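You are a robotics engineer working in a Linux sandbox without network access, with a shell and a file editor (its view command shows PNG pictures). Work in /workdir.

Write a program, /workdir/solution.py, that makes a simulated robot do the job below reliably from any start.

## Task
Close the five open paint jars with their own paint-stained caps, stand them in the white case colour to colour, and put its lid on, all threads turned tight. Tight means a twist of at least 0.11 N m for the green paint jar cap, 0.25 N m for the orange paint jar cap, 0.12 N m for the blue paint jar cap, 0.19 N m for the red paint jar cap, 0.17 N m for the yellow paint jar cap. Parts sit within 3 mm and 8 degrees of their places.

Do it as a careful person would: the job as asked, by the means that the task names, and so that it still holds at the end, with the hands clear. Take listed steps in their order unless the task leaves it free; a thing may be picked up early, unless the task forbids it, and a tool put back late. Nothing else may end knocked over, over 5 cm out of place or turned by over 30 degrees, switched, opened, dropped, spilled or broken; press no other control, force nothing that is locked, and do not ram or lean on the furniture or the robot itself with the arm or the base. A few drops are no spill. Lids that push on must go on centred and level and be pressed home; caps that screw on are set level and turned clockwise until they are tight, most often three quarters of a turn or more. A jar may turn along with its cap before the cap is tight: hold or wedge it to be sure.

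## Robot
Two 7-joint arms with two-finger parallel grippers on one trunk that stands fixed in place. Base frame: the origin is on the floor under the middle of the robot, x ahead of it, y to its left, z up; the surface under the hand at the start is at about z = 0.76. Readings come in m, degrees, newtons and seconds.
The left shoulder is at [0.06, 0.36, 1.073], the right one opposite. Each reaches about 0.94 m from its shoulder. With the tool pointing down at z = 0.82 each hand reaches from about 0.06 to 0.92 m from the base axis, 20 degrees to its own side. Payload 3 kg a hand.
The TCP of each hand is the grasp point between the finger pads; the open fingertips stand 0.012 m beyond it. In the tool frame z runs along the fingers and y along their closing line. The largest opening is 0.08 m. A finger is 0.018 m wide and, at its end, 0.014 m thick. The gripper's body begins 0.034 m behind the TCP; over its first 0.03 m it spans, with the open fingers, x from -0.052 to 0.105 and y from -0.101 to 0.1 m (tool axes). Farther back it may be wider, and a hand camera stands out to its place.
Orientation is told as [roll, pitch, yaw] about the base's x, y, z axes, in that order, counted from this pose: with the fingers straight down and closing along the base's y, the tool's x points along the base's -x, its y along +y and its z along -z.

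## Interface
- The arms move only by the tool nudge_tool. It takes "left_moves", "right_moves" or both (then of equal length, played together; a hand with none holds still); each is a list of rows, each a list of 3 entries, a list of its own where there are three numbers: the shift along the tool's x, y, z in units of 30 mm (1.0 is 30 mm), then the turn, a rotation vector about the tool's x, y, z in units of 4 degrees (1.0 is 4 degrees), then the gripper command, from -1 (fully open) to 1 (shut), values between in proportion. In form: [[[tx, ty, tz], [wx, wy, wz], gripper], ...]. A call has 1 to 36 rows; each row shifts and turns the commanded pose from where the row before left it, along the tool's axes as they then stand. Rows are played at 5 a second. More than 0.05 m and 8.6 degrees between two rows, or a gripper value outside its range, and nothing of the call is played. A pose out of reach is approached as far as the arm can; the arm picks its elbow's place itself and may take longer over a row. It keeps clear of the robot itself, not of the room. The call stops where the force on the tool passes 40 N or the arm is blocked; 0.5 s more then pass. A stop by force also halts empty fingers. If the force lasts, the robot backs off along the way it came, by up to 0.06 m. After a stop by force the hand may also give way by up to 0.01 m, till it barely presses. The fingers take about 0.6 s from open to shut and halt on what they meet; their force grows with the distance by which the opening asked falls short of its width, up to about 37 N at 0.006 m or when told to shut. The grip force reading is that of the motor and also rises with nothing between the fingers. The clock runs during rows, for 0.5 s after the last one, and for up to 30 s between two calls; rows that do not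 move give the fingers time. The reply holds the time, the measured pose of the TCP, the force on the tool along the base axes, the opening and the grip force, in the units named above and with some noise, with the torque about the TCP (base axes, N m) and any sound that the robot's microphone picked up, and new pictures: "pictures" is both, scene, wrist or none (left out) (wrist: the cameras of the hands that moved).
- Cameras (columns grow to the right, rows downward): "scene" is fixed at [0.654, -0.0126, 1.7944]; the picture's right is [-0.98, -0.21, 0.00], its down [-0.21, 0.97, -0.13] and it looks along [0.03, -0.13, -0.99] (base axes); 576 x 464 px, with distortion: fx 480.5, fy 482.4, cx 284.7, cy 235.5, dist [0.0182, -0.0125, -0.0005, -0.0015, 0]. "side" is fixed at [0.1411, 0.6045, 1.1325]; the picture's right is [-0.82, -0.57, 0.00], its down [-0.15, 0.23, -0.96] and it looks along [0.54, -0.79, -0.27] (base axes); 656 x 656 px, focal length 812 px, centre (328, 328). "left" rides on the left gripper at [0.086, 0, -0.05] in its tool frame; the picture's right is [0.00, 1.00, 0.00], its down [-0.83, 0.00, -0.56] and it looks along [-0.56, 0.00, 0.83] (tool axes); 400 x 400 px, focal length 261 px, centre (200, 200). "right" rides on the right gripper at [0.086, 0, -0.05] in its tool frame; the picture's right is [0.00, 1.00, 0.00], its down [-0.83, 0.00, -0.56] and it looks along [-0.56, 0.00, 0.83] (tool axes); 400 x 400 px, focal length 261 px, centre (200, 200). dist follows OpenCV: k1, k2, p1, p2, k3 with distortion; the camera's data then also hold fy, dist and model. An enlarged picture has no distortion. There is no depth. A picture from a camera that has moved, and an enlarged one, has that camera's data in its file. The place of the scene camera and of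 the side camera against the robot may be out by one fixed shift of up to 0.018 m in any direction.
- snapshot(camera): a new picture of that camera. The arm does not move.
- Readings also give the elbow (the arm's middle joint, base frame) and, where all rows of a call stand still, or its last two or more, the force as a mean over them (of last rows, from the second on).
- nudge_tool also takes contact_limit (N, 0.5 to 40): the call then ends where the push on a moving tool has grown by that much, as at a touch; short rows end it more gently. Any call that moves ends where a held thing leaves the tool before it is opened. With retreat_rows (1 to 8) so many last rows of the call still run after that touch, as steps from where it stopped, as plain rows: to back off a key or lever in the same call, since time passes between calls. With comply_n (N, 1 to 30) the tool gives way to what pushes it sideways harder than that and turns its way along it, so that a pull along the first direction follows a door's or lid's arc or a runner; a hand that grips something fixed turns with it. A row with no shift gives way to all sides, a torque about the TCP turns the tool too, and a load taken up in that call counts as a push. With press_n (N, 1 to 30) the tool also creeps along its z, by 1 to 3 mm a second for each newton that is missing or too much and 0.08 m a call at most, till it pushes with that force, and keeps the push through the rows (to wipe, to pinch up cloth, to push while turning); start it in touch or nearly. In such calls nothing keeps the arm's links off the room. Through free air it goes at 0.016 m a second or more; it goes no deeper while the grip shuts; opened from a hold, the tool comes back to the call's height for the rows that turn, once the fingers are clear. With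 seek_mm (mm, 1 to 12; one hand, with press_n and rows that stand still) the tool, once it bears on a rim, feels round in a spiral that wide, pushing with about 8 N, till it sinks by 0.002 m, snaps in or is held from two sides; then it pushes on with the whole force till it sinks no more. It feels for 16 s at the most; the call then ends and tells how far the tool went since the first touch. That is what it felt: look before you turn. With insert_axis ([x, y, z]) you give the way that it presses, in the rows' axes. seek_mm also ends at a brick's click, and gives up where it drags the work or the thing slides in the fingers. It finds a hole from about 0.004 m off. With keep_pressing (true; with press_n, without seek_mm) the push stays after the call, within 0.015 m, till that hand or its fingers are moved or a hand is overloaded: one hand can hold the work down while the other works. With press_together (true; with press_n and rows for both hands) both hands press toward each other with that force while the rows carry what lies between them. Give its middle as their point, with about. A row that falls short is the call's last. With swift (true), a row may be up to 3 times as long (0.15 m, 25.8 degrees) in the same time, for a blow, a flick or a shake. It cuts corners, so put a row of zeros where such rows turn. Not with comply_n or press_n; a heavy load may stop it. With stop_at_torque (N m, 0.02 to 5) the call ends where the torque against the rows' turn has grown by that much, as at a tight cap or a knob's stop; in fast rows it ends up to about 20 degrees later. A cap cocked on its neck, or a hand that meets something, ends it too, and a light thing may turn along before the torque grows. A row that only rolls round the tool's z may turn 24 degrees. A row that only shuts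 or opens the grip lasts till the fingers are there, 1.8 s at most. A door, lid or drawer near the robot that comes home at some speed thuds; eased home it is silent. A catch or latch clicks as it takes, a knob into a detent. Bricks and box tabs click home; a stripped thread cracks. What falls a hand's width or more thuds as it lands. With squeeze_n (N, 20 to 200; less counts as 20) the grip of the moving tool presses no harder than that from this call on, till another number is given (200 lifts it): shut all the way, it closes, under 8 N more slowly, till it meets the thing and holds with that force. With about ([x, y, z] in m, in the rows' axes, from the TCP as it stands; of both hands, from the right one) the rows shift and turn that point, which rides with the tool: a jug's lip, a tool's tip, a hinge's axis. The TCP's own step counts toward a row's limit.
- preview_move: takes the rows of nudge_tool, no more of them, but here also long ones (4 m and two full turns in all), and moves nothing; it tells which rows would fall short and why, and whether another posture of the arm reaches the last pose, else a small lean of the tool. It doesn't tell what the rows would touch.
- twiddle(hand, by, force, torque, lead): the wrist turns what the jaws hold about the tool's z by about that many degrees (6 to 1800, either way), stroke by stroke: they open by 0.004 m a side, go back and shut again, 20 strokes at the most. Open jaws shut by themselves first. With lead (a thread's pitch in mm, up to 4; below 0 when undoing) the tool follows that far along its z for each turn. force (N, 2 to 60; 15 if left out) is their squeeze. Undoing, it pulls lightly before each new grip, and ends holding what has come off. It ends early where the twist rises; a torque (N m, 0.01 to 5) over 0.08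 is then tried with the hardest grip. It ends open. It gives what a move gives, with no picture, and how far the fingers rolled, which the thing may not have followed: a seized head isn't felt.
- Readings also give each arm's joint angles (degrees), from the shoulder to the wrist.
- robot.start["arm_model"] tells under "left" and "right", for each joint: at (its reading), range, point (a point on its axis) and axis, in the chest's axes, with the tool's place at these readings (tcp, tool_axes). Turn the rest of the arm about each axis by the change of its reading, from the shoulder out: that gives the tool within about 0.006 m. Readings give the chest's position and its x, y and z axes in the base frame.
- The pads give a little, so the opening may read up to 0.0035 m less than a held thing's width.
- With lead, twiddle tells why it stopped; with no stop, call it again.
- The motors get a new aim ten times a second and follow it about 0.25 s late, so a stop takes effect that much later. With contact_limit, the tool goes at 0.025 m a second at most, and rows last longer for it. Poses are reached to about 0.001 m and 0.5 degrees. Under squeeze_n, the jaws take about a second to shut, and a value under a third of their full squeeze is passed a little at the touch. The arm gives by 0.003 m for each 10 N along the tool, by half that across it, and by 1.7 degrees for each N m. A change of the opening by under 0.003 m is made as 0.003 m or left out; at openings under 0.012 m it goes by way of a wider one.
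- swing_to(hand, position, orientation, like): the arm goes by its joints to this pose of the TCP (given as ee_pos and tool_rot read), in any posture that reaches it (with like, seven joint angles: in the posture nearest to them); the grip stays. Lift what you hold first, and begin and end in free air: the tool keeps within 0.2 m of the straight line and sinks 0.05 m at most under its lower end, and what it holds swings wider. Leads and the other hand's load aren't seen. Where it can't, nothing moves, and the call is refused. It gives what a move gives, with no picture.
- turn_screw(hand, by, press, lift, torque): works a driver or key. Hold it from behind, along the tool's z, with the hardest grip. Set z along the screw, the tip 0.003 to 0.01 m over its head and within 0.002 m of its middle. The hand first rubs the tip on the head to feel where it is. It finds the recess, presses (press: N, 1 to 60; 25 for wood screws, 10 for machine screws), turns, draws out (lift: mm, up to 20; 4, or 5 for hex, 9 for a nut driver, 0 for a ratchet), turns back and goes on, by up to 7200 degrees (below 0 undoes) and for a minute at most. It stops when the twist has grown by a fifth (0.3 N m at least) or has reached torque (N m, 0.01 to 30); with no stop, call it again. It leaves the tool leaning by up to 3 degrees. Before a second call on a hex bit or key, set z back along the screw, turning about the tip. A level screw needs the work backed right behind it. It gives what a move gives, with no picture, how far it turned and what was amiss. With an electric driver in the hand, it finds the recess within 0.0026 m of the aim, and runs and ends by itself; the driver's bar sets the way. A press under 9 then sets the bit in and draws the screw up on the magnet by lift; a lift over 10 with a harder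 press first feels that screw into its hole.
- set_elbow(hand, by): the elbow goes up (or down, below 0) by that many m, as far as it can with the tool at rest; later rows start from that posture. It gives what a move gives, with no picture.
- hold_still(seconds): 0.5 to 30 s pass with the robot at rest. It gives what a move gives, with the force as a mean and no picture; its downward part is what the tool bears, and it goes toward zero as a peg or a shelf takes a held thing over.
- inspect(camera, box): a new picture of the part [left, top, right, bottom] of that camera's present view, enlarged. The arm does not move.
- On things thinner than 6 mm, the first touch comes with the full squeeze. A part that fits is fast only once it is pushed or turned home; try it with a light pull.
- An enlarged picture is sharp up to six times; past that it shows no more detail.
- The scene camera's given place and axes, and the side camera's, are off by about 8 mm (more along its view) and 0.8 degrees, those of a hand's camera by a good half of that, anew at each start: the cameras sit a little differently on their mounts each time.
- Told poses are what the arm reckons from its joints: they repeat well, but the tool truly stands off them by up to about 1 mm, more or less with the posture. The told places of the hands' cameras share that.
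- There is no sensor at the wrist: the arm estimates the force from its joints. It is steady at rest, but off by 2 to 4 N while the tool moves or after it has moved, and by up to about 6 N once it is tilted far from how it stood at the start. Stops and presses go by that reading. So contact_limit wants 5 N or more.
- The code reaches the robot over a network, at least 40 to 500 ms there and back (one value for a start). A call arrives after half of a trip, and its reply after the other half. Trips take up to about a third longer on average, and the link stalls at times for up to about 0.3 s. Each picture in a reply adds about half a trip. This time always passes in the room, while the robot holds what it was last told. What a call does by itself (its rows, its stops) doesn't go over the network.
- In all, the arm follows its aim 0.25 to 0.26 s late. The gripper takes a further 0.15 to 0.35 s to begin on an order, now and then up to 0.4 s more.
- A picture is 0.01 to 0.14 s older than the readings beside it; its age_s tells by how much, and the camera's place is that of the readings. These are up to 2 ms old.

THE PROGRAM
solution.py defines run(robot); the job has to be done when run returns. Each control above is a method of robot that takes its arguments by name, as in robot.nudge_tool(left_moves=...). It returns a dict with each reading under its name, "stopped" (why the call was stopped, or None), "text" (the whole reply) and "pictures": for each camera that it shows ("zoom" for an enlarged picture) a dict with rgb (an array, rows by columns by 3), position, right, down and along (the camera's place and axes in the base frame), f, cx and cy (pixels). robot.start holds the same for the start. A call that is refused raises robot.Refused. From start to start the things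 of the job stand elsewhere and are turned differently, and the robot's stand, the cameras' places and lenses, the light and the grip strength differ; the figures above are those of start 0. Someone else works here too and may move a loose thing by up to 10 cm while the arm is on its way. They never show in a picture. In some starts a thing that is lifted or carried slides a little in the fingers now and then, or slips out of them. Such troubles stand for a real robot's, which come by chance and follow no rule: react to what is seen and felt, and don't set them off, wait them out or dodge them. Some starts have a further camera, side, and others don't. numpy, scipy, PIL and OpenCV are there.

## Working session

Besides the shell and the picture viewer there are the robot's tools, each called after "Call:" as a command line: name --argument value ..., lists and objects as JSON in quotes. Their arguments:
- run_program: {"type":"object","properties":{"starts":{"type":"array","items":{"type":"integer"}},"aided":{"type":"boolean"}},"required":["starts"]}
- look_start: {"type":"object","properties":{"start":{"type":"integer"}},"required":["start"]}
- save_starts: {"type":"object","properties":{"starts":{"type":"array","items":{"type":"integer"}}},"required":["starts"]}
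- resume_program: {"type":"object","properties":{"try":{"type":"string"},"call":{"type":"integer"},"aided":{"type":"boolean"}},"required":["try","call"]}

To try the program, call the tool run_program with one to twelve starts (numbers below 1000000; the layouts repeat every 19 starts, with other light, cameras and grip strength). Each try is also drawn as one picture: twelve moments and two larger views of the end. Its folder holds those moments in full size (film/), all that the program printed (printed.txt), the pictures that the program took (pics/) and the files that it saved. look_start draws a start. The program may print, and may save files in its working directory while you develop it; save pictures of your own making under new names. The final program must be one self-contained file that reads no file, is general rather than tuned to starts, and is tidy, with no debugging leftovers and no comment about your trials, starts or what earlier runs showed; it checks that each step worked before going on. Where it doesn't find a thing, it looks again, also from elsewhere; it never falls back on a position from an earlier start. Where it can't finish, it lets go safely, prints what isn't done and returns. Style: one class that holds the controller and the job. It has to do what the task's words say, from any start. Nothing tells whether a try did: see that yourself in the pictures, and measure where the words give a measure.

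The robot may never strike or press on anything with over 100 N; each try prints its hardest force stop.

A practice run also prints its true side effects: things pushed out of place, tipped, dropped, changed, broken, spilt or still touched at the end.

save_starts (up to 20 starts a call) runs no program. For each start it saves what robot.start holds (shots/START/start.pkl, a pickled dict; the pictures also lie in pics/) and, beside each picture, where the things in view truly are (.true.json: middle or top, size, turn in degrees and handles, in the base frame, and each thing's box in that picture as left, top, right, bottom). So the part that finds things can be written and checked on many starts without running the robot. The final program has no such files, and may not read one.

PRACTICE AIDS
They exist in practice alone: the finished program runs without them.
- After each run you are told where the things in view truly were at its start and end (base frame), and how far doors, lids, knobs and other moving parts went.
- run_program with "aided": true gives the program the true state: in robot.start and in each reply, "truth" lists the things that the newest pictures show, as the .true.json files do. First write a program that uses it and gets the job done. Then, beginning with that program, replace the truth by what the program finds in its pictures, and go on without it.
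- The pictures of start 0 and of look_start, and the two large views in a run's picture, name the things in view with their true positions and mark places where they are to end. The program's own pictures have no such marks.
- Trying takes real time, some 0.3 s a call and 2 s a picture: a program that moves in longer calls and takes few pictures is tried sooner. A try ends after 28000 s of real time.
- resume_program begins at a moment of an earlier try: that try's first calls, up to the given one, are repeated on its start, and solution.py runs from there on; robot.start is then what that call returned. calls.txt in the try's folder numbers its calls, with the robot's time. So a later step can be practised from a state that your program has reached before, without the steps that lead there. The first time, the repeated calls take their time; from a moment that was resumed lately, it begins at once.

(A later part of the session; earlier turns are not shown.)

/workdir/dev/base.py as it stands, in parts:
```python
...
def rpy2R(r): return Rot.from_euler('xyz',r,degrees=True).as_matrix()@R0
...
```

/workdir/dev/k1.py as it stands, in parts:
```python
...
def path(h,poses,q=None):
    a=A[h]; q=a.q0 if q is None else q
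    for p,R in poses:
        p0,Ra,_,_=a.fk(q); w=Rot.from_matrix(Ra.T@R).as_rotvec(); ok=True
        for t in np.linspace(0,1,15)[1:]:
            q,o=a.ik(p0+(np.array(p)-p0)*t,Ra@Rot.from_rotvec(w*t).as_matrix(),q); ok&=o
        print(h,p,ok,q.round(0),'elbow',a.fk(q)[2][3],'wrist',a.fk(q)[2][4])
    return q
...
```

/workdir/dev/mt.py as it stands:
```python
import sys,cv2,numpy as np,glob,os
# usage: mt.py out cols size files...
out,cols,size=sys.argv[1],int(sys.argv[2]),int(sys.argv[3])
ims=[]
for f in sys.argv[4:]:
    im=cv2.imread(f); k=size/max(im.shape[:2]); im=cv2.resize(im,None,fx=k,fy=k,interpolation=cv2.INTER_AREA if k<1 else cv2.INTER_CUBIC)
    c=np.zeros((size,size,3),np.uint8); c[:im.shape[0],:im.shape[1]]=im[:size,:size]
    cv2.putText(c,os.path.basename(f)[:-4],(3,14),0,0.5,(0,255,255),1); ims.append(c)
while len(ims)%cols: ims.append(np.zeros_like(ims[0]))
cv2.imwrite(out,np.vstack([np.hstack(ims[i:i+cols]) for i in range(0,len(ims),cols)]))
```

View /workdir/dev/v.png

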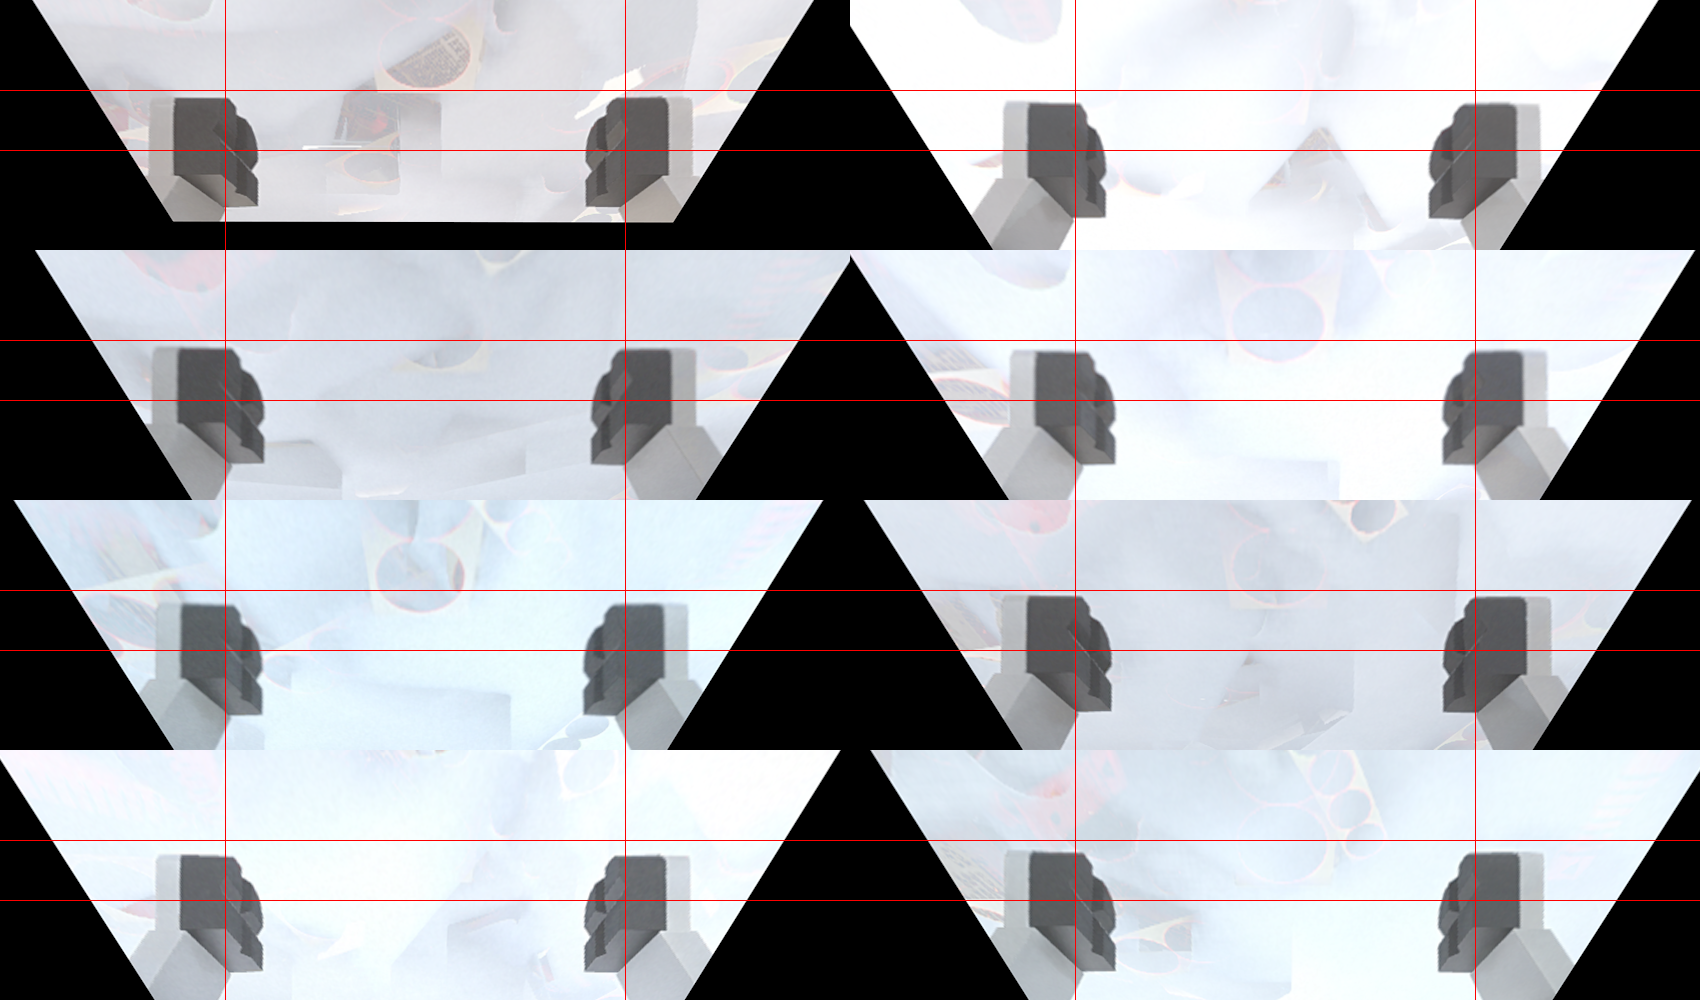

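```bash
cd /workdir; python - <<'E'
import sys,pickle,glob; sys.path.insert(0,'dev')
from base import *
np.set_printoptions(precision=2,suppress=True,linewidth=160)
for f in sorted(glob.glob('runs/011_*'))[:2]:
    data,T=pickle.load(open(f+'/data.pkl','rb'))
    for d in data:
        if d['h']=='scene': continue
        c=d['cam']; A=np.c_[c['right'],c['down'],c['along']]
        print(d['tag'],1000*d['R'].T@(c['position']-d['p']),Rot.from_matrix(d['R'].T@A).as_euler('xyz',degrees=True),c['f'],d['w'],d['p']*1000)
for s in range(6):
    st=pickle.load(open(f'shots/{s}/start.pkl','rb'))
    for h in('left','right'):
        c=st['pictures'][h]; R=rpy2R(st[h+'_tool_rot']); A=np.c_[c['right'],c['down'],c['along']]
        print(s,h,1000*R.T@(c['position']-st[h+'_ee_pos']),Rot.from_matrix(R.T@A).as_euler('xyz',degrees=True),c['f'])
E
```

```text
L1 [ 86.92  -0.15 -49.85] [-34.17  -0.07  89.96] 260.9 0.0801 [ 520.4  299.3 1059.8]
R1 [ 86.42  -0.78 -50.42] [-34.14   0.01  90.05] 260.9 0.0801 [ 520.2 -199.7 1059.2]
fing [ 86.42  -0.78 -50.42] [-34.16   0.01  90.05] 289.9 0.0801 [ 520.2 -199.7 1059.2]
R2 [ 86.13  -0.59 -49.81] [-34.26  -0.07  90.03] 260.9 0.0801 [ 750.  -280.  1059.2]
C0 [ 85.5    0.83 -49.75] [-34.23   0.    90.02] 260.9 0.0801 [ 769.6 -295.   919.8]
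C1 [ 86.59   0.83 -49.69] [-34.13   0.04  90.02] 260.9 0.0801 [ 735.6 -323.9  926. ]
C2 [ 86.23  -1.14 -50.1 ] [-34.2   -0.08  89.96] 260.9 0.0801 [ 737.6 -265.7  909.9]
C3 [ 85.4   -0.68 -49.85] [-34.27   0.01  89.95] 260.9 0.0801 [ 771.3 -205.6  930.5]
L2 [ 86.28  -1.06 -50.06] [-34.16  -0.07  89.94] 260.9 0.0801 [ 462.6  397.1 1072.9]
R3 [ 86.54  -0.68 -49.51] [-34.11   0.05  90.12] 260.9 0.0801 [ 509.9   21.8 1023.7]
Jorange [ 86.33   0.77 -50.1 ] [-34.22   0.1   90.03] 260.9 0.0801 [ 565.2 -172.1  850. ]
Jblue [ 86.31   0.71 -50.1 ] [-34.26  -0.    89.84] 260.9 0.0801 [573.2 -91.  849.9]
Jyellow [ 85.9    1.35 -51.1 ] [-34.24  -0.12  90.15] 260.9 0.0801 [564.8  31.8 849.2]
Jgreen [ 86.76   0.44 -49.95] [-34.24   0.02  89.93] 260.9 0.0801 [564.2  99.8 849.9]
case [ 86.59  -0.21 -50.  ] [-34.12   0.08  89.9 ] 260.9 0.0801 [464.3 -64.5 859.4]
R4 [ 86.73  -0.38 -49.7 ] [-34.12  -0.02  89.95] 260.9 0.0801 [ 455.  -284.8 1050.3]
lid0 [ 86.37   0.47 -49.91] [-34.16   0.04  89.97] 260.9 0.0801 [495.6 203.3 940.6]
lid1 [ 86.94  -0.66 -49.72] [-34.2   -0.15  89.72] 260.9 0.0801 [482.5 161.9 916. ]
fing [ 86.91  -0.76 -49.73] [-34.2   -0.17  89.67] 289.9 0.0801 [482.5 161.9 916. ]
L1 [ 86.33   0.99 -50.17] [-34.1    0.17  90.11] 260.9 0.08 [ 519.8  300.4 1059.5]
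R1 [ 86.25  -0.16 -49.74] [-34.1    0.1   90.03] 260.9 0.08 [ 519.8 -200.2 1060.1]
fing [ 86.15  -0.26 -49.77] [-34.06   0.13  90.03] 289.9 0.08 [ 519.8 -200.2 1060.1]
R2 [ 87.11   0.04 -49.52] [-34.26   0.01  90.08] 260.9 0.08 [ 750.  -279.5 1059.7]
C0 [ 85.23   0.26 -50.38] [-34.21   0.1   90.13] 260.9 0.08 [ 868.9 -347.   919.6]
C1 [ 85.76   0.66 -50.03] [-34.25  -0.05  89.97] 260.9 0.08 [ 834.3 -376.1  925.5]
C2 [ 87.11  -0.16 -49.85] [-34.23   0.06  90.06] 260.9 0.08 [ 836.7 -316.9  909.7]
L2 [ 87.12   0.4  -49.8 ] [-34.18   0.03  90.  ] 260.9 0.08 [ 462.1  397.6 1073. ]
R3 [ 86.76   0.03 -49.63] [-34.18   0.06  90.06] 260.9 0.08 [ 510.    22.1 1023.5]
Jorange [ 85.31  -0.02 -49.9 ] [-34.23  -0.06  90.09] 260.9 0.08 [ 665.8 -222.3  849.7]
Jblue [ 85.48   0.5  -49.9 ] [-34.18  -0.1   89.92] 260.9 0.08 [ 665.4 -153.8  849.6]
Jyellow [ 85.38   0.47 -49.85] [-34.15  -0.11  90.23] 260.9 0.08 [665.4 -17.9 850.1]
Jgreen [ 85.53   0.9  -49.6 ] [-34.25  -0.04  90.02] 260.9 0.08 [665.6  49.8 849.8]
case [ 86.01   0.89 -49.95] [-34.2    0.02  90.09] 260.9 0.08 [ 553.5 -158.5  859.5]
R4 [ 86.09   0.53 -49.7 ] [-34.19   0.03  89.95] 260.9 0.08 [ 455.3 -284.5 1050.4]
lid0 [ 85.39   1.05 -50.75] [-34.2    0.01  90.14] 260.9 0.08 [586.7 153.1 940. ]
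lid1 [ 86.88   0.45 -49.74] [-34.25   0.03  89.85] 260.9 0.08 [566.4 114.2 916. ]
fing [ 86.88   0.45 -49.74] [-34.24   0.    89.79] 289.9 0.08 [566.4 114.2 916. ]
0 left [ 86.2   -1.05 -49.9 ] [-34.21   0.06  89.94] 260.9
0 right [ 85.2  -0.4 -49.7] [-34.2    0.03  89.94] 260.9
1 left [ 85.89   1.   -50.15] [-34.23  -0.07  90.03] 260.9
1 right [ 87.2   0.8 -50. ] [-34.22  -0.08  90.01] 260.9
2 left [ 86.19  -0.95 -49.85] [-34.15   0.01  89.97] 260.9
2 right [ 85.4  -0.7 -49.8] [-34.14  -0.03  90.02] 260.9
3 left [ 86.39  -0.51 -49.95] [-34.34  -0.1   89.95] 260.9
3 right [ 85.8  -0.2 -50.2] [-34.33  -0.07  90.  ] 260.9
4 left [ 85.3    0.76 -50.  ] [-34.25   0.03  90.01] 260.9
4 right [ 86.11   0.8  -49.75] [-34.22   0.04  89.91] 260.9
5 left [ 86.    0.6 -49.9] [-34.19   0.03  90.08] 260.9
5 right [ 86.6    0.16 -50.  ] [-34.15   0.07  90.03] 260.9
```

```bash
cd /workdir; cat > dev/ba2.py <<'E'
import sys,pickle,glob,time,itertools; sys.path.insert(0,'dev')
from base import *
from scipy.optimize import least_squares
np.set_printoptions(precision=2,suppress=True,linewidth=160)
sift=cv2.SIFT_create(nfeatures=1500,contrastThreshold=0.02,enable_precise_upscale=True)
A0=Rot.from_euler('xyz',[-34.2,0,90],degrees=True).as_matrix(); C0=np.array([0.086,0,-0.05])
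def feats(cam):
    g=cv2.cvtColor(cam['rgb'],cv2.COLOR_RGB2GRAY); m=np.full(g.shape,255,np.uint8); m[285:,:125]=0; m[285:,275:]=0
    g=cv2.createCLAHE(2.0,(4,4)).apply(g)
    k,d=sift.detectAndCompute(g,m)
    uv=np.array([x.pt for x in k])+0.5
    return np.c_[(uv-[cam['cx'],cam['cy']])/cam['f'],np.ones(len(uv))],d
def axes(c): return Rot.from_matrix(np.c_[c['right'],c['down'],c['along']]).as_matrix()
def onplane(c,r,z=0.763):
    d=r@axes(c).T; return c['position']+d*((z-c['position'][2])/d[:,2])[:,None]
def match(V):
    F=[feats(v['cam']) for v in V]; P=[onplane(v['cam'],f[0]) for v,f in zip(V,F)]
    M=[]
    for i,j in itertools.combinations(range(len(V)),2):
        D=np.linalg.norm(P[i][:,None,:2]-P[j][None,:,:2],axis=2)<0.04
        S=np.sqrt(np.maximum(0,(F[i][1]**2).sum(1)[:,None]+(F[j][1]**2).sum(1)[None]-2*F[i][1]@F[j][1].T)); S[~D]=1e3
        o=np.argsort(S,1)[:,:2]; a=np.arange(len(S)); ok=(S[a,o[:,0]]<0.75*np.minimum(S[a,o[:,1]],350))&(S.argmin(0)[o[:,0]]==a)
        if ok.sum()>=8:
            M+=[(i,j,*F[i][0][k],*F[j][0][o[k,0]]) for k in a[ok]]
    return np.array(M)
def calib(V,M,mode):
    I=M[:,0].astype(int); J=M[:,1].astype(int)
    A=np.array([axes(v['cam']) if mode<2 else v['R']@A0 for v in V]); C=np.array([v['cam']['position'] if mode==0 else v['p']+a@A0.T@C0 for v,a in zip(V,A)]); H=np.array([v['h']=='left' for v in V]).astype(int)
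    n=len(V)
    def res(x,full=False):
        m=x[:12].reshape(2,6); e=x[12:].reshape(n,6)
        Rr=Rot.from_rotvec(e[:,3:]*1e-3).as_matrix()@A@Rot.from_rotvec(m[H,3:]*1e-3).as_matrix(); Cc=C+np.einsum('nij,nj->ni',A,m[H,:3]*1e-3)+e[:,:3]*1e-3
        a=np.einsum('nij,nj->ni',Rr[I],M[:,2:5]); b=np.einsum('nij,nj->ni',Rr[J],M[:,5:8])
        a/=np.linalg.norm(a,axis=1)[:,None]; b/=np.linalg.norm(b,axis=1)[:,None]
        t=Cc[J]-Cc[I]; nn=np.cross(a,b); r=(nn*t).sum(1)/np.sqrt((np.cross(t,a)**2).sum(1)+(np.cross(t,b)**2).sum(1))*261/0.3
        if full:
            s=(np.cross(t,b)*nn).sum(1)/(nn*nn).sum(1); return r,Cc[I]+a*s[:,None]
        r=np.sign(r)*np.sqrt(2*np.log1p(r*r/2))
        return np.r_[r,(m/[5,5,8,9,9,9]).ravel(),(e/[.4,.4,.4,.8,.8,.8]).ravel()]
    x=np.zeros(12+6*n)
    s0=least_squares(lambda y:res(np.r_[y,x[12:]]),x[:12]); x[:12]=s0.x
    s=least_squares(res,x); r,X=res(s.x,True)
    print(' ',mode,len(M),'cost %.0f %.0f'%(s0.cost,s.cost),'z',np.percentile(X[abs(r)<2,2],[25,50]).round(4)*1000,'e',s.x[12:].reshape(n,6).std(0),'R',s.x[:6])
    return s.x[:12].reshape(2,6)
if __name__=='__main__':
  out={}
  for f in sorted(glob.glob('runs/011_*')):
    data,T=pickle.load(open(f+'/data.pkl','rb')); t=time.time()
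    V=[d for d in data if d['h']!='scene' and d['tag']!='fing']; M=match(V); print(f)
    out[f]=[calib(V,M,k) for k in range(3)]
  pickle.dump(out,open('dev/ba.pkl','wb'))
E
python dev/ba2.py
```

```text
runs/011_start21
  0 1267 cost 1332 1289 z [758.6 758.9] e [0.1  0.18 0.12 0.2  0.15 0.25] R [ 0.78 -6.34  8.42 -1.86 -2.01  3.8 ]
  1 1267 cost 1346 1288 z [759.1 759.4] e [0.13 0.14 0.17 0.16 0.15 0.28] R [ 0.66 -6.05  7.97 -1.46 -1.62  3.96]
  2 1267 cost 1377 1293 z [759.4 759.6] e [0.17 0.18 0.17 0.2  0.24 0.33] R [ 0.46 -5.94  7.94 -1.18 -1.26  4.31]
runs/011_start23
  0 1017 cost 2180 2111 z [760.6 761.1] e [0.18 0.19 0.24 0.28 0.3  0.29] R [3.59 0.09 1.76 5.25 3.8  3.14]
  1 1017 cost 2167 2114 z [760.4 761.1] e [0.15 0.17 0.24 0.21 0.27 0.28] R [ 3.57 -0.2   1.88  4.92  3.84  2.49]
  2 1017 cost 2190 2129 z [760.  760.6] e [0.18 0.19 0.28 0.32 0.36 0.53] R [ 3.33 -0.37  2.33  4.99  4.95  3.12]
runs/011_start24
  0 1766 cost 2583 2531 z [759.  759.4] e [0.15 0.18 0.1  0.18 0.27 0.3 ] R [ 0.68 -1.72  3.48 -1.61 -8.1   1.86]
  1 1766 cost 2653 2531 z [760.1 760.6] e [0.13 0.17 0.12 0.18 0.27 0.32] R [ 0.66 -1.3   2.5  -1.7  -8.02  2.22]
  2 1766 cost 2701 2534 z [760.2 760.6] e [0.16 0.14 0.1  0.2  0.28 0.35] R [ 0.62 -1.33  2.47 -2.65 -8.06  3.09]
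runs/011_start27
  0 1318 cost 1710 1643 z [758.6 759. ] e [0.14 0.11 0.15 0.11 0.26 0.28] R [ 0.39  0.68 -0.55 -3.05 -9.87  5.34]
  1 1318 cost 1695 1642 z [759.3 759.7] e [0.16 0.1  0.17 0.13 0.31 0.27] R [ 0.54  0.7  -1.17 -3.57 -9.96  5.85]
  2 1318 cost 1735 1646 z [759.4 759.8] e [0.16 0.1  0.19 0.14 0.37 0.39] R [ 0.32  0.73 -1.32 -4.01 -8.8   4.68]
runs/011_start31
  0 1717 cost 1902 1826 z [759.5 759.9] e [0.19 0.13 0.17 0.2  0.21 0.24] R [-4.69  0.64  2.04  2.7  -4.13  1.27]
  1 1717 cost 1887 1825 z [760.4 760.7] e [0.17 0.12 0.16 0.22 0.23 0.25] R [-4.59  0.75  1.25  2.41 -4.21  1.35]
  2 1717 cost 1899 1828 z [760.5 760.9] e [0.17 0.14 0.18 0.26 0.22 0.35] R [-4.67  0.82  1.21  2.42 -3.93  1.55]
runs/011_start33
  0 1782 cost 2110 2070 z [759.1 759.5] e [0.18 0.12 0.16 0.22 0.15 0.25] R [ 0.08 -3.31 -1.33  2.04 -9.56 -1.64]
  1 1782 cost 2235 2069 z [759.8 760.2] e [0.21 0.14 0.13 0.21 0.19 0.29] R [ 0.07 -3.23 -1.93  1.95 -9.61 -2.02]
  2 1782 cost 2423 2075 z [760.  760.4] e [0.23 0.17 0.09 0.26 0.24 0.53] R [-0.21 -3.34 -2.05  1.18 -8.84 -1.53]
runs/011_start37
  0 687 cost 1147 1122 z [758.7 759.7] e [0.1  0.12 0.14 0.16 0.13 0.19] R [ 0.88 -3.15  3.01  4.49 -4.78  5.37]
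  1 687 cost 1174 1123 z [759.6 760.9] e [0.13 0.13 0.14 0.2  0.17 0.18] R [ 0.98 -2.83  2.71  4.5  -5.    5.12]
  2 687 cost 1167 1125 z [759.3 761.4] e [0.16 0.12 0.13 0.16 0.21 0.23] R [ 0.77 -2.93  2.78  4.61 -4.11  4.13]
runs/011_start38
  0 547 cost 826 804 z [760.4 760.9] e [0.13 0.12 0.12 0.14 0.15 0.16] R [ 2.47  4.13 -1.15  7.69  3.05 -1.89]
  1 547 cost 818 803 z [759.8 760.6] e [0.14 0.05 0.12 0.09 0.17 0.14] R [ 2.53  3.91 -1.08  7.75  3.11 -2.2 ]
  2 547 cost 845 808 z [759.3 760. ] e [0.19 0.07 0.16 0.15 0.28 0.26] R [ 2.11  3.46 -0.62  7.16  4.34 -1.52]
```

```bash
cd /workdir; ls runs/005_start1/pics/*.png runs/008_start1/pics/*.png runs/010_start1/pics/*.png | tr '\n' ' '; python dev/mt.py dev/v.png 5 380 $(ls runs/005_start1/pics/*{right,left,zoom}.png | grep -v 000_) $(ls runs/010_start1/pics/*{right,zoom}.png  | grep -v 000_) 2>/dev/null; python - <<'E'
import json,glob,collections
S=collections.defaultdict(set)
for f in glob.glob('/workdir/shots/*/pics/*.true.json'):
    for t in json.load(open(f))['things']:
        if 'paint' in t['name'] and 'size' in t: S[t['name']].add(tuple(t['size']))
for k in S: print(k,S[k])
E
```

```text
runs/005_start1/pics/000_left.png runs/005_start1/pics/000_right.png runs/005_start1/pics/000_scene.png runs/005_start1/pics/000_side.png runs/005_start1/pics/006_right.png runs/005_start1/pics/010_right.png runs/005_start1/pics/018_left.png runs/005_start1/pics/022_left.png runs/005_start1/pics/023_right.png runs/005_start1/pics/026_left.png runs/005_start1/pics/037_scene.png runs/005_start1/pics/039_right.png runs/005_start1/pics/046_right.png runs/005_start1/pics/049_zoom.png runs/008_start1/pics/068_left.png runs/008_start1/pics/072_left.png runs/008_start1/pics/073_side.png runs/008_start1/pics/084_left.png runs/008_start1/pics/089_left.png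 runs/008_start1/pics/094_left.png runs/008_start1/pics/099_left.png runs/008_start1/pics/104_left.png runs/008_start1/pics/109_left.png runs/010_start1/pics/079_left.png runs/010_start1/pics/082_left.png runs/010_start1/pics/090_right.png runs/010_start1/pics/091_right.png runs/010_start1/pics/093_zoom.png runs/010_start1/pics/095_right.png runs/010_start1/pics/096_zoom.png runs/010_start1/pics/100_right.png runs/010_start1/pics/104_left.png runs/010_start1/pics/107_left.png runs/010_start1/pics/110_left.png runs/010_start1/pics/112_left.png runs/010_start1/pics/115_left.png runs/010_start1/pics/116_scene.png runs/010_start1/pics/118_scene.png runs/010_start1/pics/119_zoom.png runs/010_start1/pics/123_scene.png runs/010_start1/pics/124_zoom.png paint case {(0.204, 0.053, 0.018)}
red paint jar {(0.03, 0.03, 0.038)}
orange paint jar {(0.03, 0.03, 0.038)}
yellow paint jar {(0.03, 0.03, 0.038)}
green paint jar {(0.03, 0.03, 0.038)}
blue paint jar {(0.03, 0.03, 0.038)}
paint case lid {(0.204, 0.053, 0.044)}
red paint jar cap {(0.03, 0.03, 0.012)}
orange paint jar cap {(0.03, 0.03, 0.012)}
yellow paint jar cap {(0.03, 0.03, 0.012)}
green paint jar cap {(0.03, 0.03, 0.012)}
blue paint jar cap {(0.033, 0.033, 0.012)}
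```

View /workdir/dev/v.png

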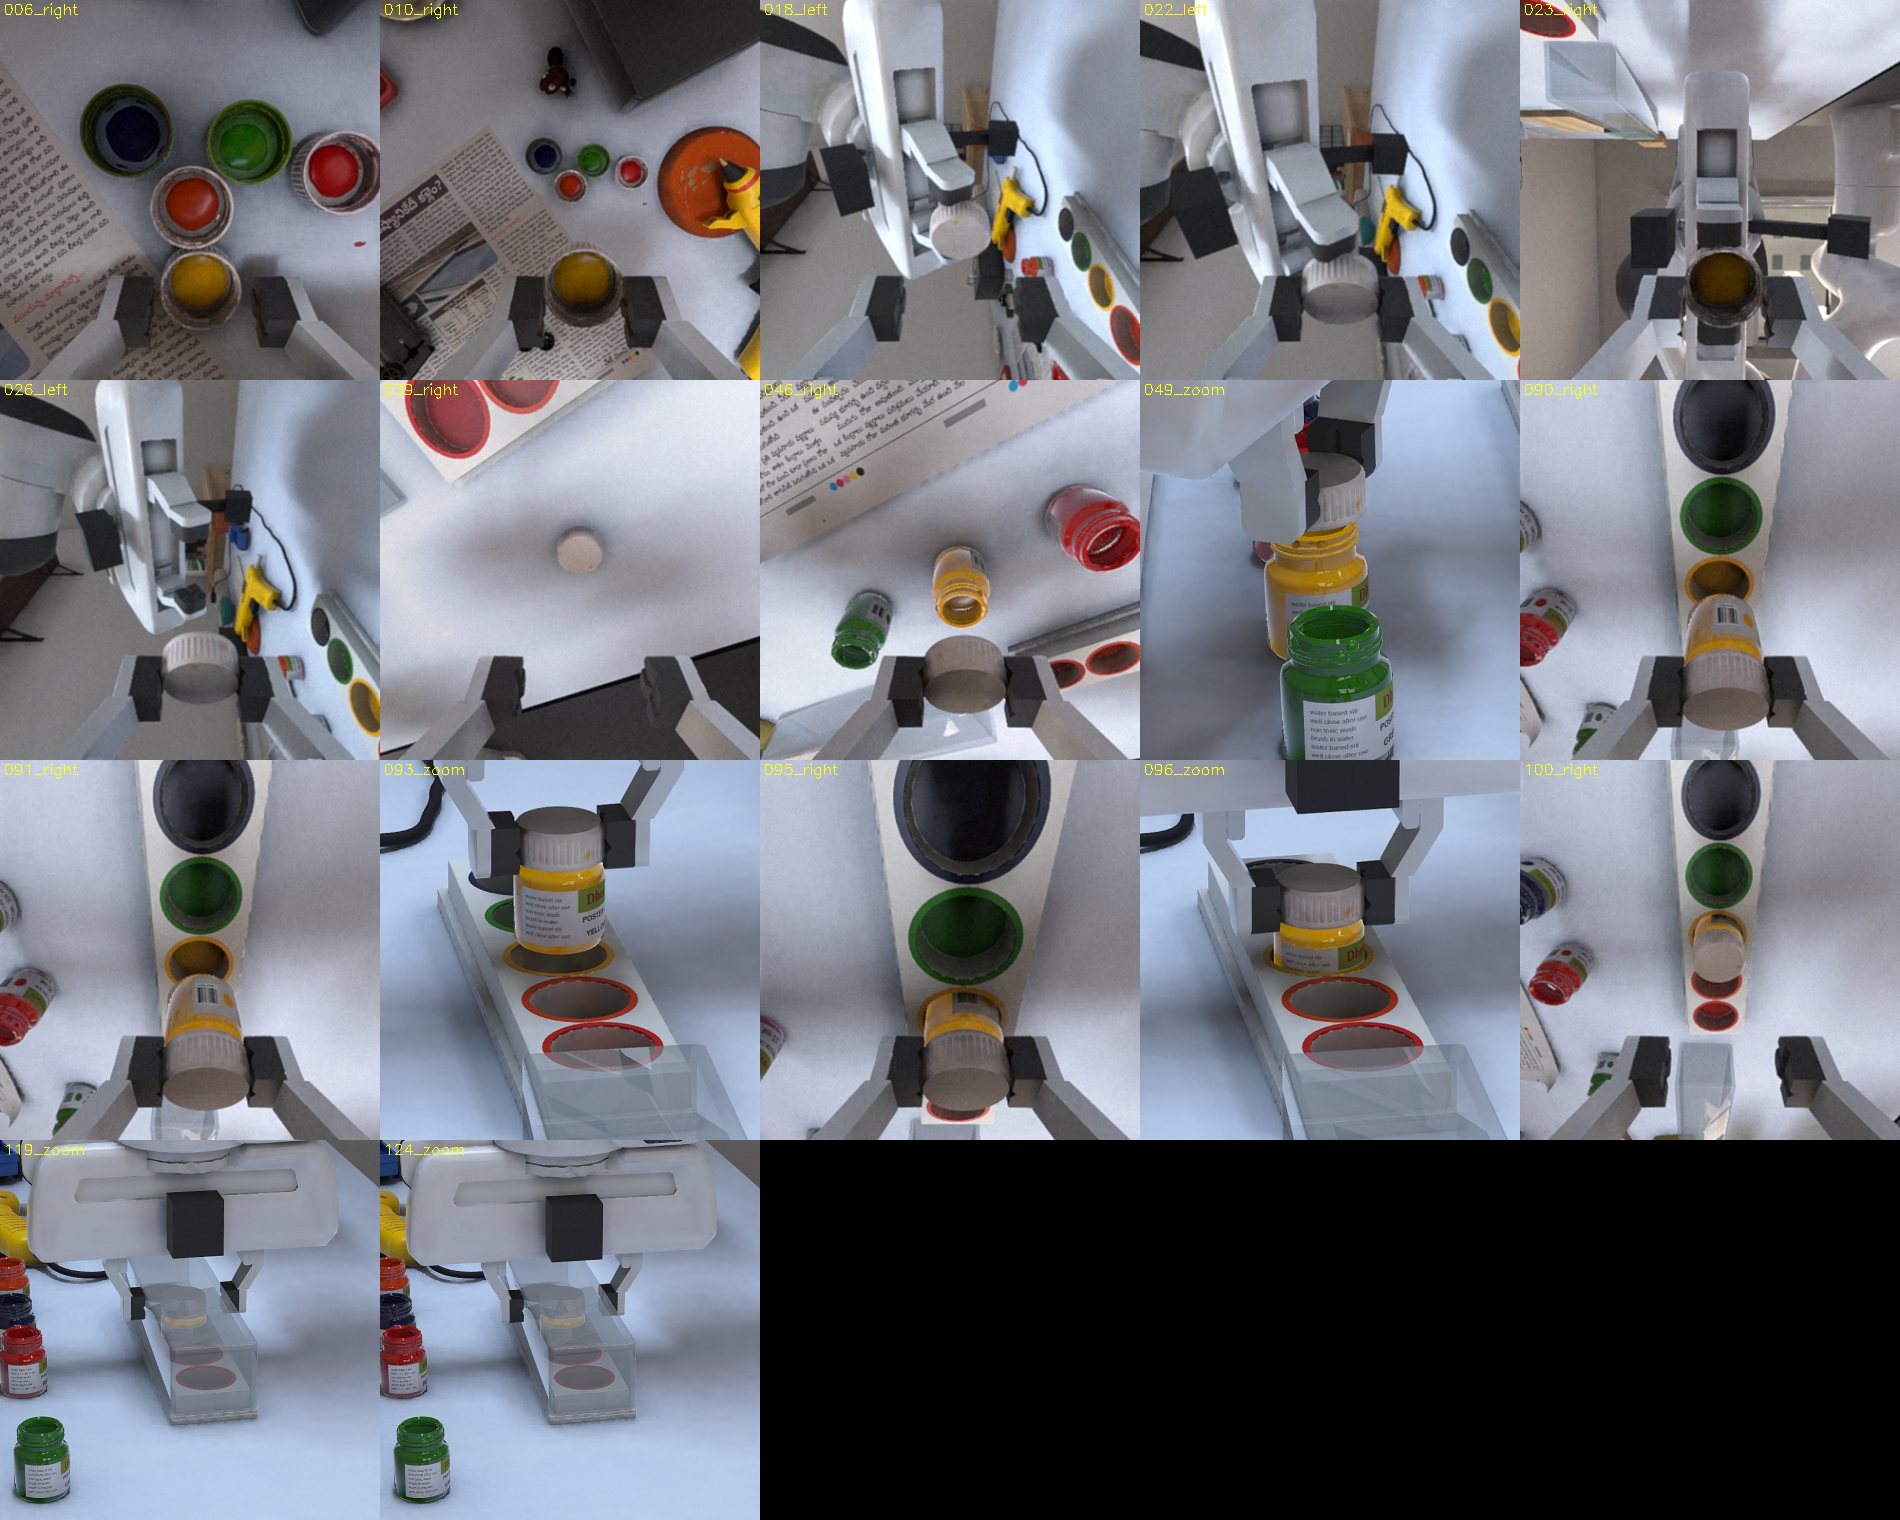

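```bash
cd /workdir; for f in e3 e6 e7 e8; do echo "## $f"; cat dev/$f.py; done; cat runs/010_start1/printed.txt | cut -c1-260 | head -60
```

```text
## e3
START=1
def run(robot):
    b=Base(robot); T=dict(b.truth); mk(b)
    col='yellow'; cap=col+' paint jar cap'; jar=col+' paint jar'
    c=np.array(T[cap]['centre']); yaw,tilt=140,30
    R=Rz(yaw)@Ry(tilt)@R0
    tcp=np.r_[c[:2],0.76+0.002+0.012*np.cos(np.radians(tilt))+0.009*abs(np.sin(np.radians(tilt)))]
    tcp[:2]-=R[:2,2]/np.cos(np.radians(tilt))*(tcp[2]-0.768)
    goto(b,'right',tcp+[0,0,0.13],R,[0,40,0,90,0,40,-130]); b.show('right','above')
    b.grip('right',0.037)
    b.move('right',tcp+[0,0,0.03],R); b.move('right',tcp,R,step=0.005,contact_limit=6); b.show('right','down')
    b.snap('right')
    b.grip('right',0.0,squeeze_n=20); b.show('right','gripped')
    p,Rg=b.pose('right'); ct=Rg.T@(c-p)
    b.move('right',p+[0,0,0.13],R); b.show('right','lifted'); b.snap('right')
    H=np.array([0.36,-0.03,0.90])
    Rh=Rx(90)@Rz(90)@Ry(tilt)@R0
    goto(b,'right',H-Rh@ct+[0,0,0.06],Rh,[15,19,5,146,109,84,-166]); b.show('right','hand-over')
    b.move('right',H-Rh@ct,Rh)
    Rl=Rx(-90)@R0
    goto(b,'left',H+[0,0.07,0.06],Rl,[7,23,21,141,114,75,-78]); b.show('left','ready')
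    b.grip('left',0.044)
    b.move('left',H+[0,0.04,0],Rl); b.show('left','ready'); b.snap('left')
    b.move('left',H+[0,0.008,0],Rl,step=0.005,contact_limit=6); b.show('left','in'); b.show('right')
    b.grip('left',0.0,squeeze_n=20); b.show('left','gripped'); b.show('right'); b.snap('left'); b.snap('right')
    b.grip('right',0.044); 
    p,_=b.pose('right'); b.move('right',p+[0,-0.06,0],Rh); b.snap('left')
    W=np.array([0.36,0.0,0.76])
    goto(b,'right',[0.45,-0.33,0.95],Rz(60)@R0,[0,10,0,130,0,50,-60]); b.show('right','away')
    goto(b,'left',W+[0,0,0.12],R0,[40,10,0,140,0,50,40]); b.show('left','down')
    b.move('left',W+[0,0,0.025],R0)
    b.move('left',W+[0,0,0.010],R0,step=0.002,contact_limit=5); b.show('left','set')
    b.grip('left',0.044); b.move('left',W+[0,0.0,0.08],R0); b.move('left',W+[0.05,0.3,0.2],R0); b.show('left')
    tr(b,cap); c=np.array(b.truth[cap]['centre'])
    R=Rz(150)@R0
    b.move('right',c+[0,0,0.10],R); b.show('right'); b.snap('right')
    b.move('right',np.r_[c[:2],0.80],R); b.move('right',np.r_[c[:2],0.7745],R,step=0.005,contact_limit=6)
    b.grip('right',0,squeeze_n=200); b.show('right','gripped')
    j=np.array(T[jar]['centre'])
    b.move('right',np.r_[c[:2],0.84],R); b.move('right',np.r_[j[:2],0.84],R); b.snap('right')
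    b.move('right',np.r_[j[:2],0.816],R); b.show('right','over jar'); zs(b,j+[0,0,0.015])
    print('calls to here')
## e6
START=1
def run(robot):
    b=Base(robot); mk(b); b.g['right']=1.
    p,R=b.pose('right'); j=np.array([0.565,0.032,0.779])
    def st(tag):
        b.truth={}; b.snap('left'); J=b.truth.get('yellow paint jar'); C=b.truth.get('yellow paint jar cap'); o=b.last
        print(tag,'z',o['right_ee_pos'][2],'jar',J and (J['centre'],J['yaw'],J['tilt']),'cap',C and (C['foot_top_z'],C['yaw']),'rel',J and C and (J['yaw']-C['yaw']-135)%360)
    def rest(tag,t=2):
        s=b.last['stopped']; o=b.note(robot.hold_still(seconds=t)); print(tag,'yaw',o['right_tool_rot'][2],'R',o['right_wrist_force'],o['right_wrist_torque'],'L',o['left_wrist_force'],o['left_wrist_torque'],s and s[:60])
    def regrip(a):
        b.grip('right',0.036); b.note(robot.nudge_tool(right_moves=[[[0,0,0],[0,0,-20/4],b.g['right']]]*int(a/20))); b.grip('right',0)
    b.move('right',[0.565,0.032,0.800],None,step=0.002,contact_limit=5)
    regrip(60)
    b.note(robot.nudge_tool(right_moves=[[[0,0,0],[0,0,12/4],1]]*24,press_n=15)); b.show('right','screwed')
    p,R=b.pose('right'); b.move('right',p+[0,0,0.001],R,step=0.001); regrip(160); b.show('right','regrip')
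    p,R=b.pose('right'); off=p[2]-0.76
    H=np.array([0.38,0.0,0.88])
    b.move('right',p+[0,0,0.11],R); b.move('right',H+[0,0,off-0.012],R); b.show('right','at hold')
    Rl=frame([0,-1,0],[0,0,-1])
    b.grip('left',0.05)
    goto(b,'left',H+[0,0.12,0.07],Rl,[7,23,21,141,114,75,-168]); b.show('left')
    b.move('left',H+[0,0.06,0],Rl); b.snap('left')
    b.move('left',H+[0,0.002,0],Rl,step=0.006,contact_limit=6); b.show('left'); 
    b.grip('left',0,squeeze_n=200); b.show('left'); st('held'); b.snap('side')
    for i in range(4): rest('rest')
    for lim in (0.15,0.15,0.15,0.15,0.15,0.15):
        b.note(robot.nudge_tool(right_moves=[[[0,0,2.7/360*2/30],[0,0,2/4],1]]*36,stop_at_torque=lim)); rest(f'lim {lim}'); rest('   again'); st('   ')
## e7
START=1
def run(robot):
    b=Base(robot); mk(b); b.g['right']=1.; b.g['left']=1.
    def rel():
        b.truth={}; b.snap('left'); J=b.truth.get('yellow paint jar'); C=b.truth.get('yellow paint jar cap')
        return J and C and ((J['yaw']-C['yaw']-135)%360, J['yaw'], C['yaw'])
    def step(a,n,pic=True):
        o=b.note(robot.nudge_tool(right_moves=[[[0,0,2.7/360*a/n/30],[0,0,a/n/4],1]]*n+[[[0,0,0],[0,0,0],1]]*6))
        extra=[l for l in o['text'].split('\n') if 'sound' in l or 'crack' in l]
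        print(a,'yaw',o['right_tool_rot'][2],'R',o['right_wrist_torque'][2],o['right_wrist_force'][2],'L',o['left_wrist_torque'][2],pic and rel(),o['stopped'],extra)
    step(40,5); step(10,3); step(8,2)
    for i in range(22): step(3,2,i%2==0)
    step(-3,2)
## e8
START=1
def run(robot):
    b=Base(robot); mk(b); b.g['right']=1.; b.g['left']=1.
    def rel(cam='left'):
        b.truth={}; b.snap(cam); J=b.truth.get('yellow paint jar'); C=b.truth.get('yellow paint jar cap')
        return J and C and ((J['yaw']-C['yaw']-135)%360, J['yaw'], C['yaw'],J['centre'],J['tilt'],J['foot_top_z'],C['foot_top_z'])
    for tq in (0.3,0.45):
        o=b.note(robot.twiddle(hand='right',by=200,force=20,torque=tq,lead=2.7)); 
        print({k:v for k,v in o.items() if not k.startswith(('left_','right_','chest','text','pict','truth'))},rel()); b.show('right')
    b.grip('right',0,squeeze_n=200); b.show('right'); b.grip('left',0.05)
    p,R=b.pose('left'); b.move('left',p+[0,0.08,0],R); b.move('left',p+[0,0.16,0.07],R)
    goto(b,'left',[0.42,0.33,0.98],R0,[20,-20,-10,160,0,40,15])
    R=Rz(90)@R0; c=np.array([0.456,-0.066,0])
    b.move('right',c+[0,0,0.84],R); b.snap('right'); print(rel('right'))
    b.move('right',c+[0,0,0.822],R); zs(b,c+[0,0,0.79],45)
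    b.move('right',c+[0,0,0.79],R,step=0.003,contact_limit=5); b.show('right','in well'); print(rel('right')); zs(b,c+[0,0,0.79],45)
    b.grip('right',0.04); b.move('right',c+[0,0,0.87],R); print(rel('right')); b.move('right',[0.45,-0.35,0.95],R)
    L=np.array([0.469,0.17,0]); R=Rz(-3+90)@R0
    b.grip('left',0.075); b.move('left',L+[0,0,0.87],R); b.snap('left'); b.move('left',L+[0,0,0.797],R,step=0.01,contact_limit=6); b.snap('left')
    b.grip('left',0,squeeze_n=20); b.show('left','lid'); b.move('left',L+[0,0,0.86],R); b.snap('left')
    R=Rz(90)@R0; b.move('left',c+[0,0,0.86],R); b.snap('left'); b.move('left',c+[0,0,0.825],R);b.snap('left'); tr(b,'paint case lid','paint case')
    o=b.move('left',c+[0,0,0.79],R,step=0.003,contact_limit=5); b.show('left','lid touch'); tr(b,'paint case lid','paint case'); zs(b,c+[0,0,0.79],90)
    for n in (8,15,25):
        o=b.note(robot.nudge_tool(left_moves=[[[0,0,0],[0,0,0],1]]*10,press_n=n)); b.show('left',f'press {n}')
        print({k:v for k,v in o.items() if not k.startswith(('left_','right_','chest','text','pict','truth'))})
    tr(b,'paint case lid','paint case'); zs(b,c+[0,0,0.79],90)
{'stopped': 'the twist at the wrist rose to the torque asked for', 'time': 112.1, 'fingers rolled': 86.0, 'strokes': 3} (0.0, -104.0, 121.0, [0.381, 0.002, 0.886], 0, [0.867, 0.905], [0.896, 0.909])
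 t 112.1 right [0.3798, 0.0003, 0.9047] [0.1, 0.5, -26.5] F [-2.9, -2.2, 0.2] T [0.31, -0.21, -0.14] w 0.0451 0.0 q [40, 5, 8, 141, 0, 35, 75]
{'stopped': 'the twist at the wrist rose to the torque asked for', 'time': 137.9, 'fingers rolled': 48.0, 'strokes': 2} (0.0, -104.0, 121.0, [0.381, 0.001, 0.886], 0, [0.867, 0.906], [0.897, 0.909])
 t 137.9 right [0.3808, 0.0004, 0.9052] [-0.2, -0.5, 99.8] F [-2.3, 0.6, 1.0] T [0.18, -0.33, -0.08] w 0.0462 0.0 q [31, 5, 17, 141, -2, 34, -50]
 t 139.8 right [0.3808, 0.0004, 0.9052] [-0.2, -0.5, 99.8] F [-2.5, 0.7, 1.2] T [0.19, -0.32, -0.08] w 0.0288 44.0 q [31, 5, 17, 141, -2, 34, -50]
(0.0, -114.0, 111.0, [0.456, -0.066, 0.821], 1, [0.801, 0.84], [0.831, 0.844])
  STOP right stopped in row 9 (right hand): the force on the tool changed by as much as was asked; the commanded pose now lies on the row's line, as far along as the tool got
in well t 154.0 right [0.4557, -0.0658, 0.8018] [0.1, 0.1, 89.9] F [-2.4, -0.2, 1.9] T [0.09, -0.29, -0.04] w 0.0288 43.8 q [27, 22, 9, 138, -9, 21, -47]
(0.0, -114.0, 111.0, [0.456, -0.066, 0.783], 1, [0.764, 0.802], [0.793, 0.806])
(0.0, -114.0, 111.0, [0.456, -0.066, 0.783], 0, [0.764, 0.802], [0.793, 0.806])
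lid t 170.1 left [0.469, 0.1708, 0.7976] [-0.1, -0.1, 86.9] F [-0.9, 0.5, 1.5] T [0.19, -0.14, 0.34] w 0.0532 17.9 q [24, 18, 1, 146, -1, 16, 112]
   truth paint case lid ([0.456, -0.068, 0.81], -90.0, 0, [0.787, 0.832])
   truth paint case ([0.456, -0.066, 0.769], -90.0, 0, [0.76, 0.778])
  STOP left stopped in row 9 (left hand): the force on the tool changed by as much as was asked; the commanded pose now lies on the row's line, as far along as the tool got
lid touch t 179.4 left [0.4561, -0.0659, 0.8033] [0.0, 0.1, 90.1] F [0.2, -0.6, 2.1] T [0.23, 0.02, 0.32] w 0.0532 17.7 q [85, 38, -37, 118, 39, 36, 112]
   truth paint case lid ([0.457, -0.067, 0.788], -90.0, 0, [0.766, 0.81])
   truth paint case ([0.456, -0.067, 0.769], -90.0, 0, [0.76, 0.778])
press 8 t 182.5 left [0.4563, -0.0662, 0.8033] [0.0, 0.2, 90.1] F [-1.4, 0.6, 6.9] T [0.21, 0.03, 0.31] w 0.0532 17.6 q [85, 38, -37, 118, 39, 36, 112]
{'stopped': None, 'time': 182.5, "left joints allow a turn about the tool's z of": [360.0, -20.0]}
press 15 t 185.1 left [0.4564, -0.0664, 0.8033] [0.0, 0.3, 90.1] F [-1.4, 2.3, 15.5] T [0.24, 0.12, 0.34] w 0.0532 17.4 q [84, 38, -37, 117, 39, 36, 112]
{'stopped': None, 'time': 185.1, "left joints allow a turn about the tool's z of": [360.0, -20.0]}
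press 25 t 187.7 left [0.4569, -0.0671, 0.8012] [-0.1, 0.6, 90.3] F [-3.4, 3.3, 23.3] T [0.03, 0.15, 0.43] w 0.0532 17.8 q [84, 38, -36, 117, 39, 36, 111]
{'stopped': None, 'time': 187.7, "left joints allow a turn about the tool's z of": [360.0, -20.0]}
   truth paint case lid ([0.457, -0.067, 0.788], -90.0, 0, [0.766, 0.81])
   truth paint case ([0.457, -0.068, 0.769], -90.0, 0, [0.76, 0.778])
```

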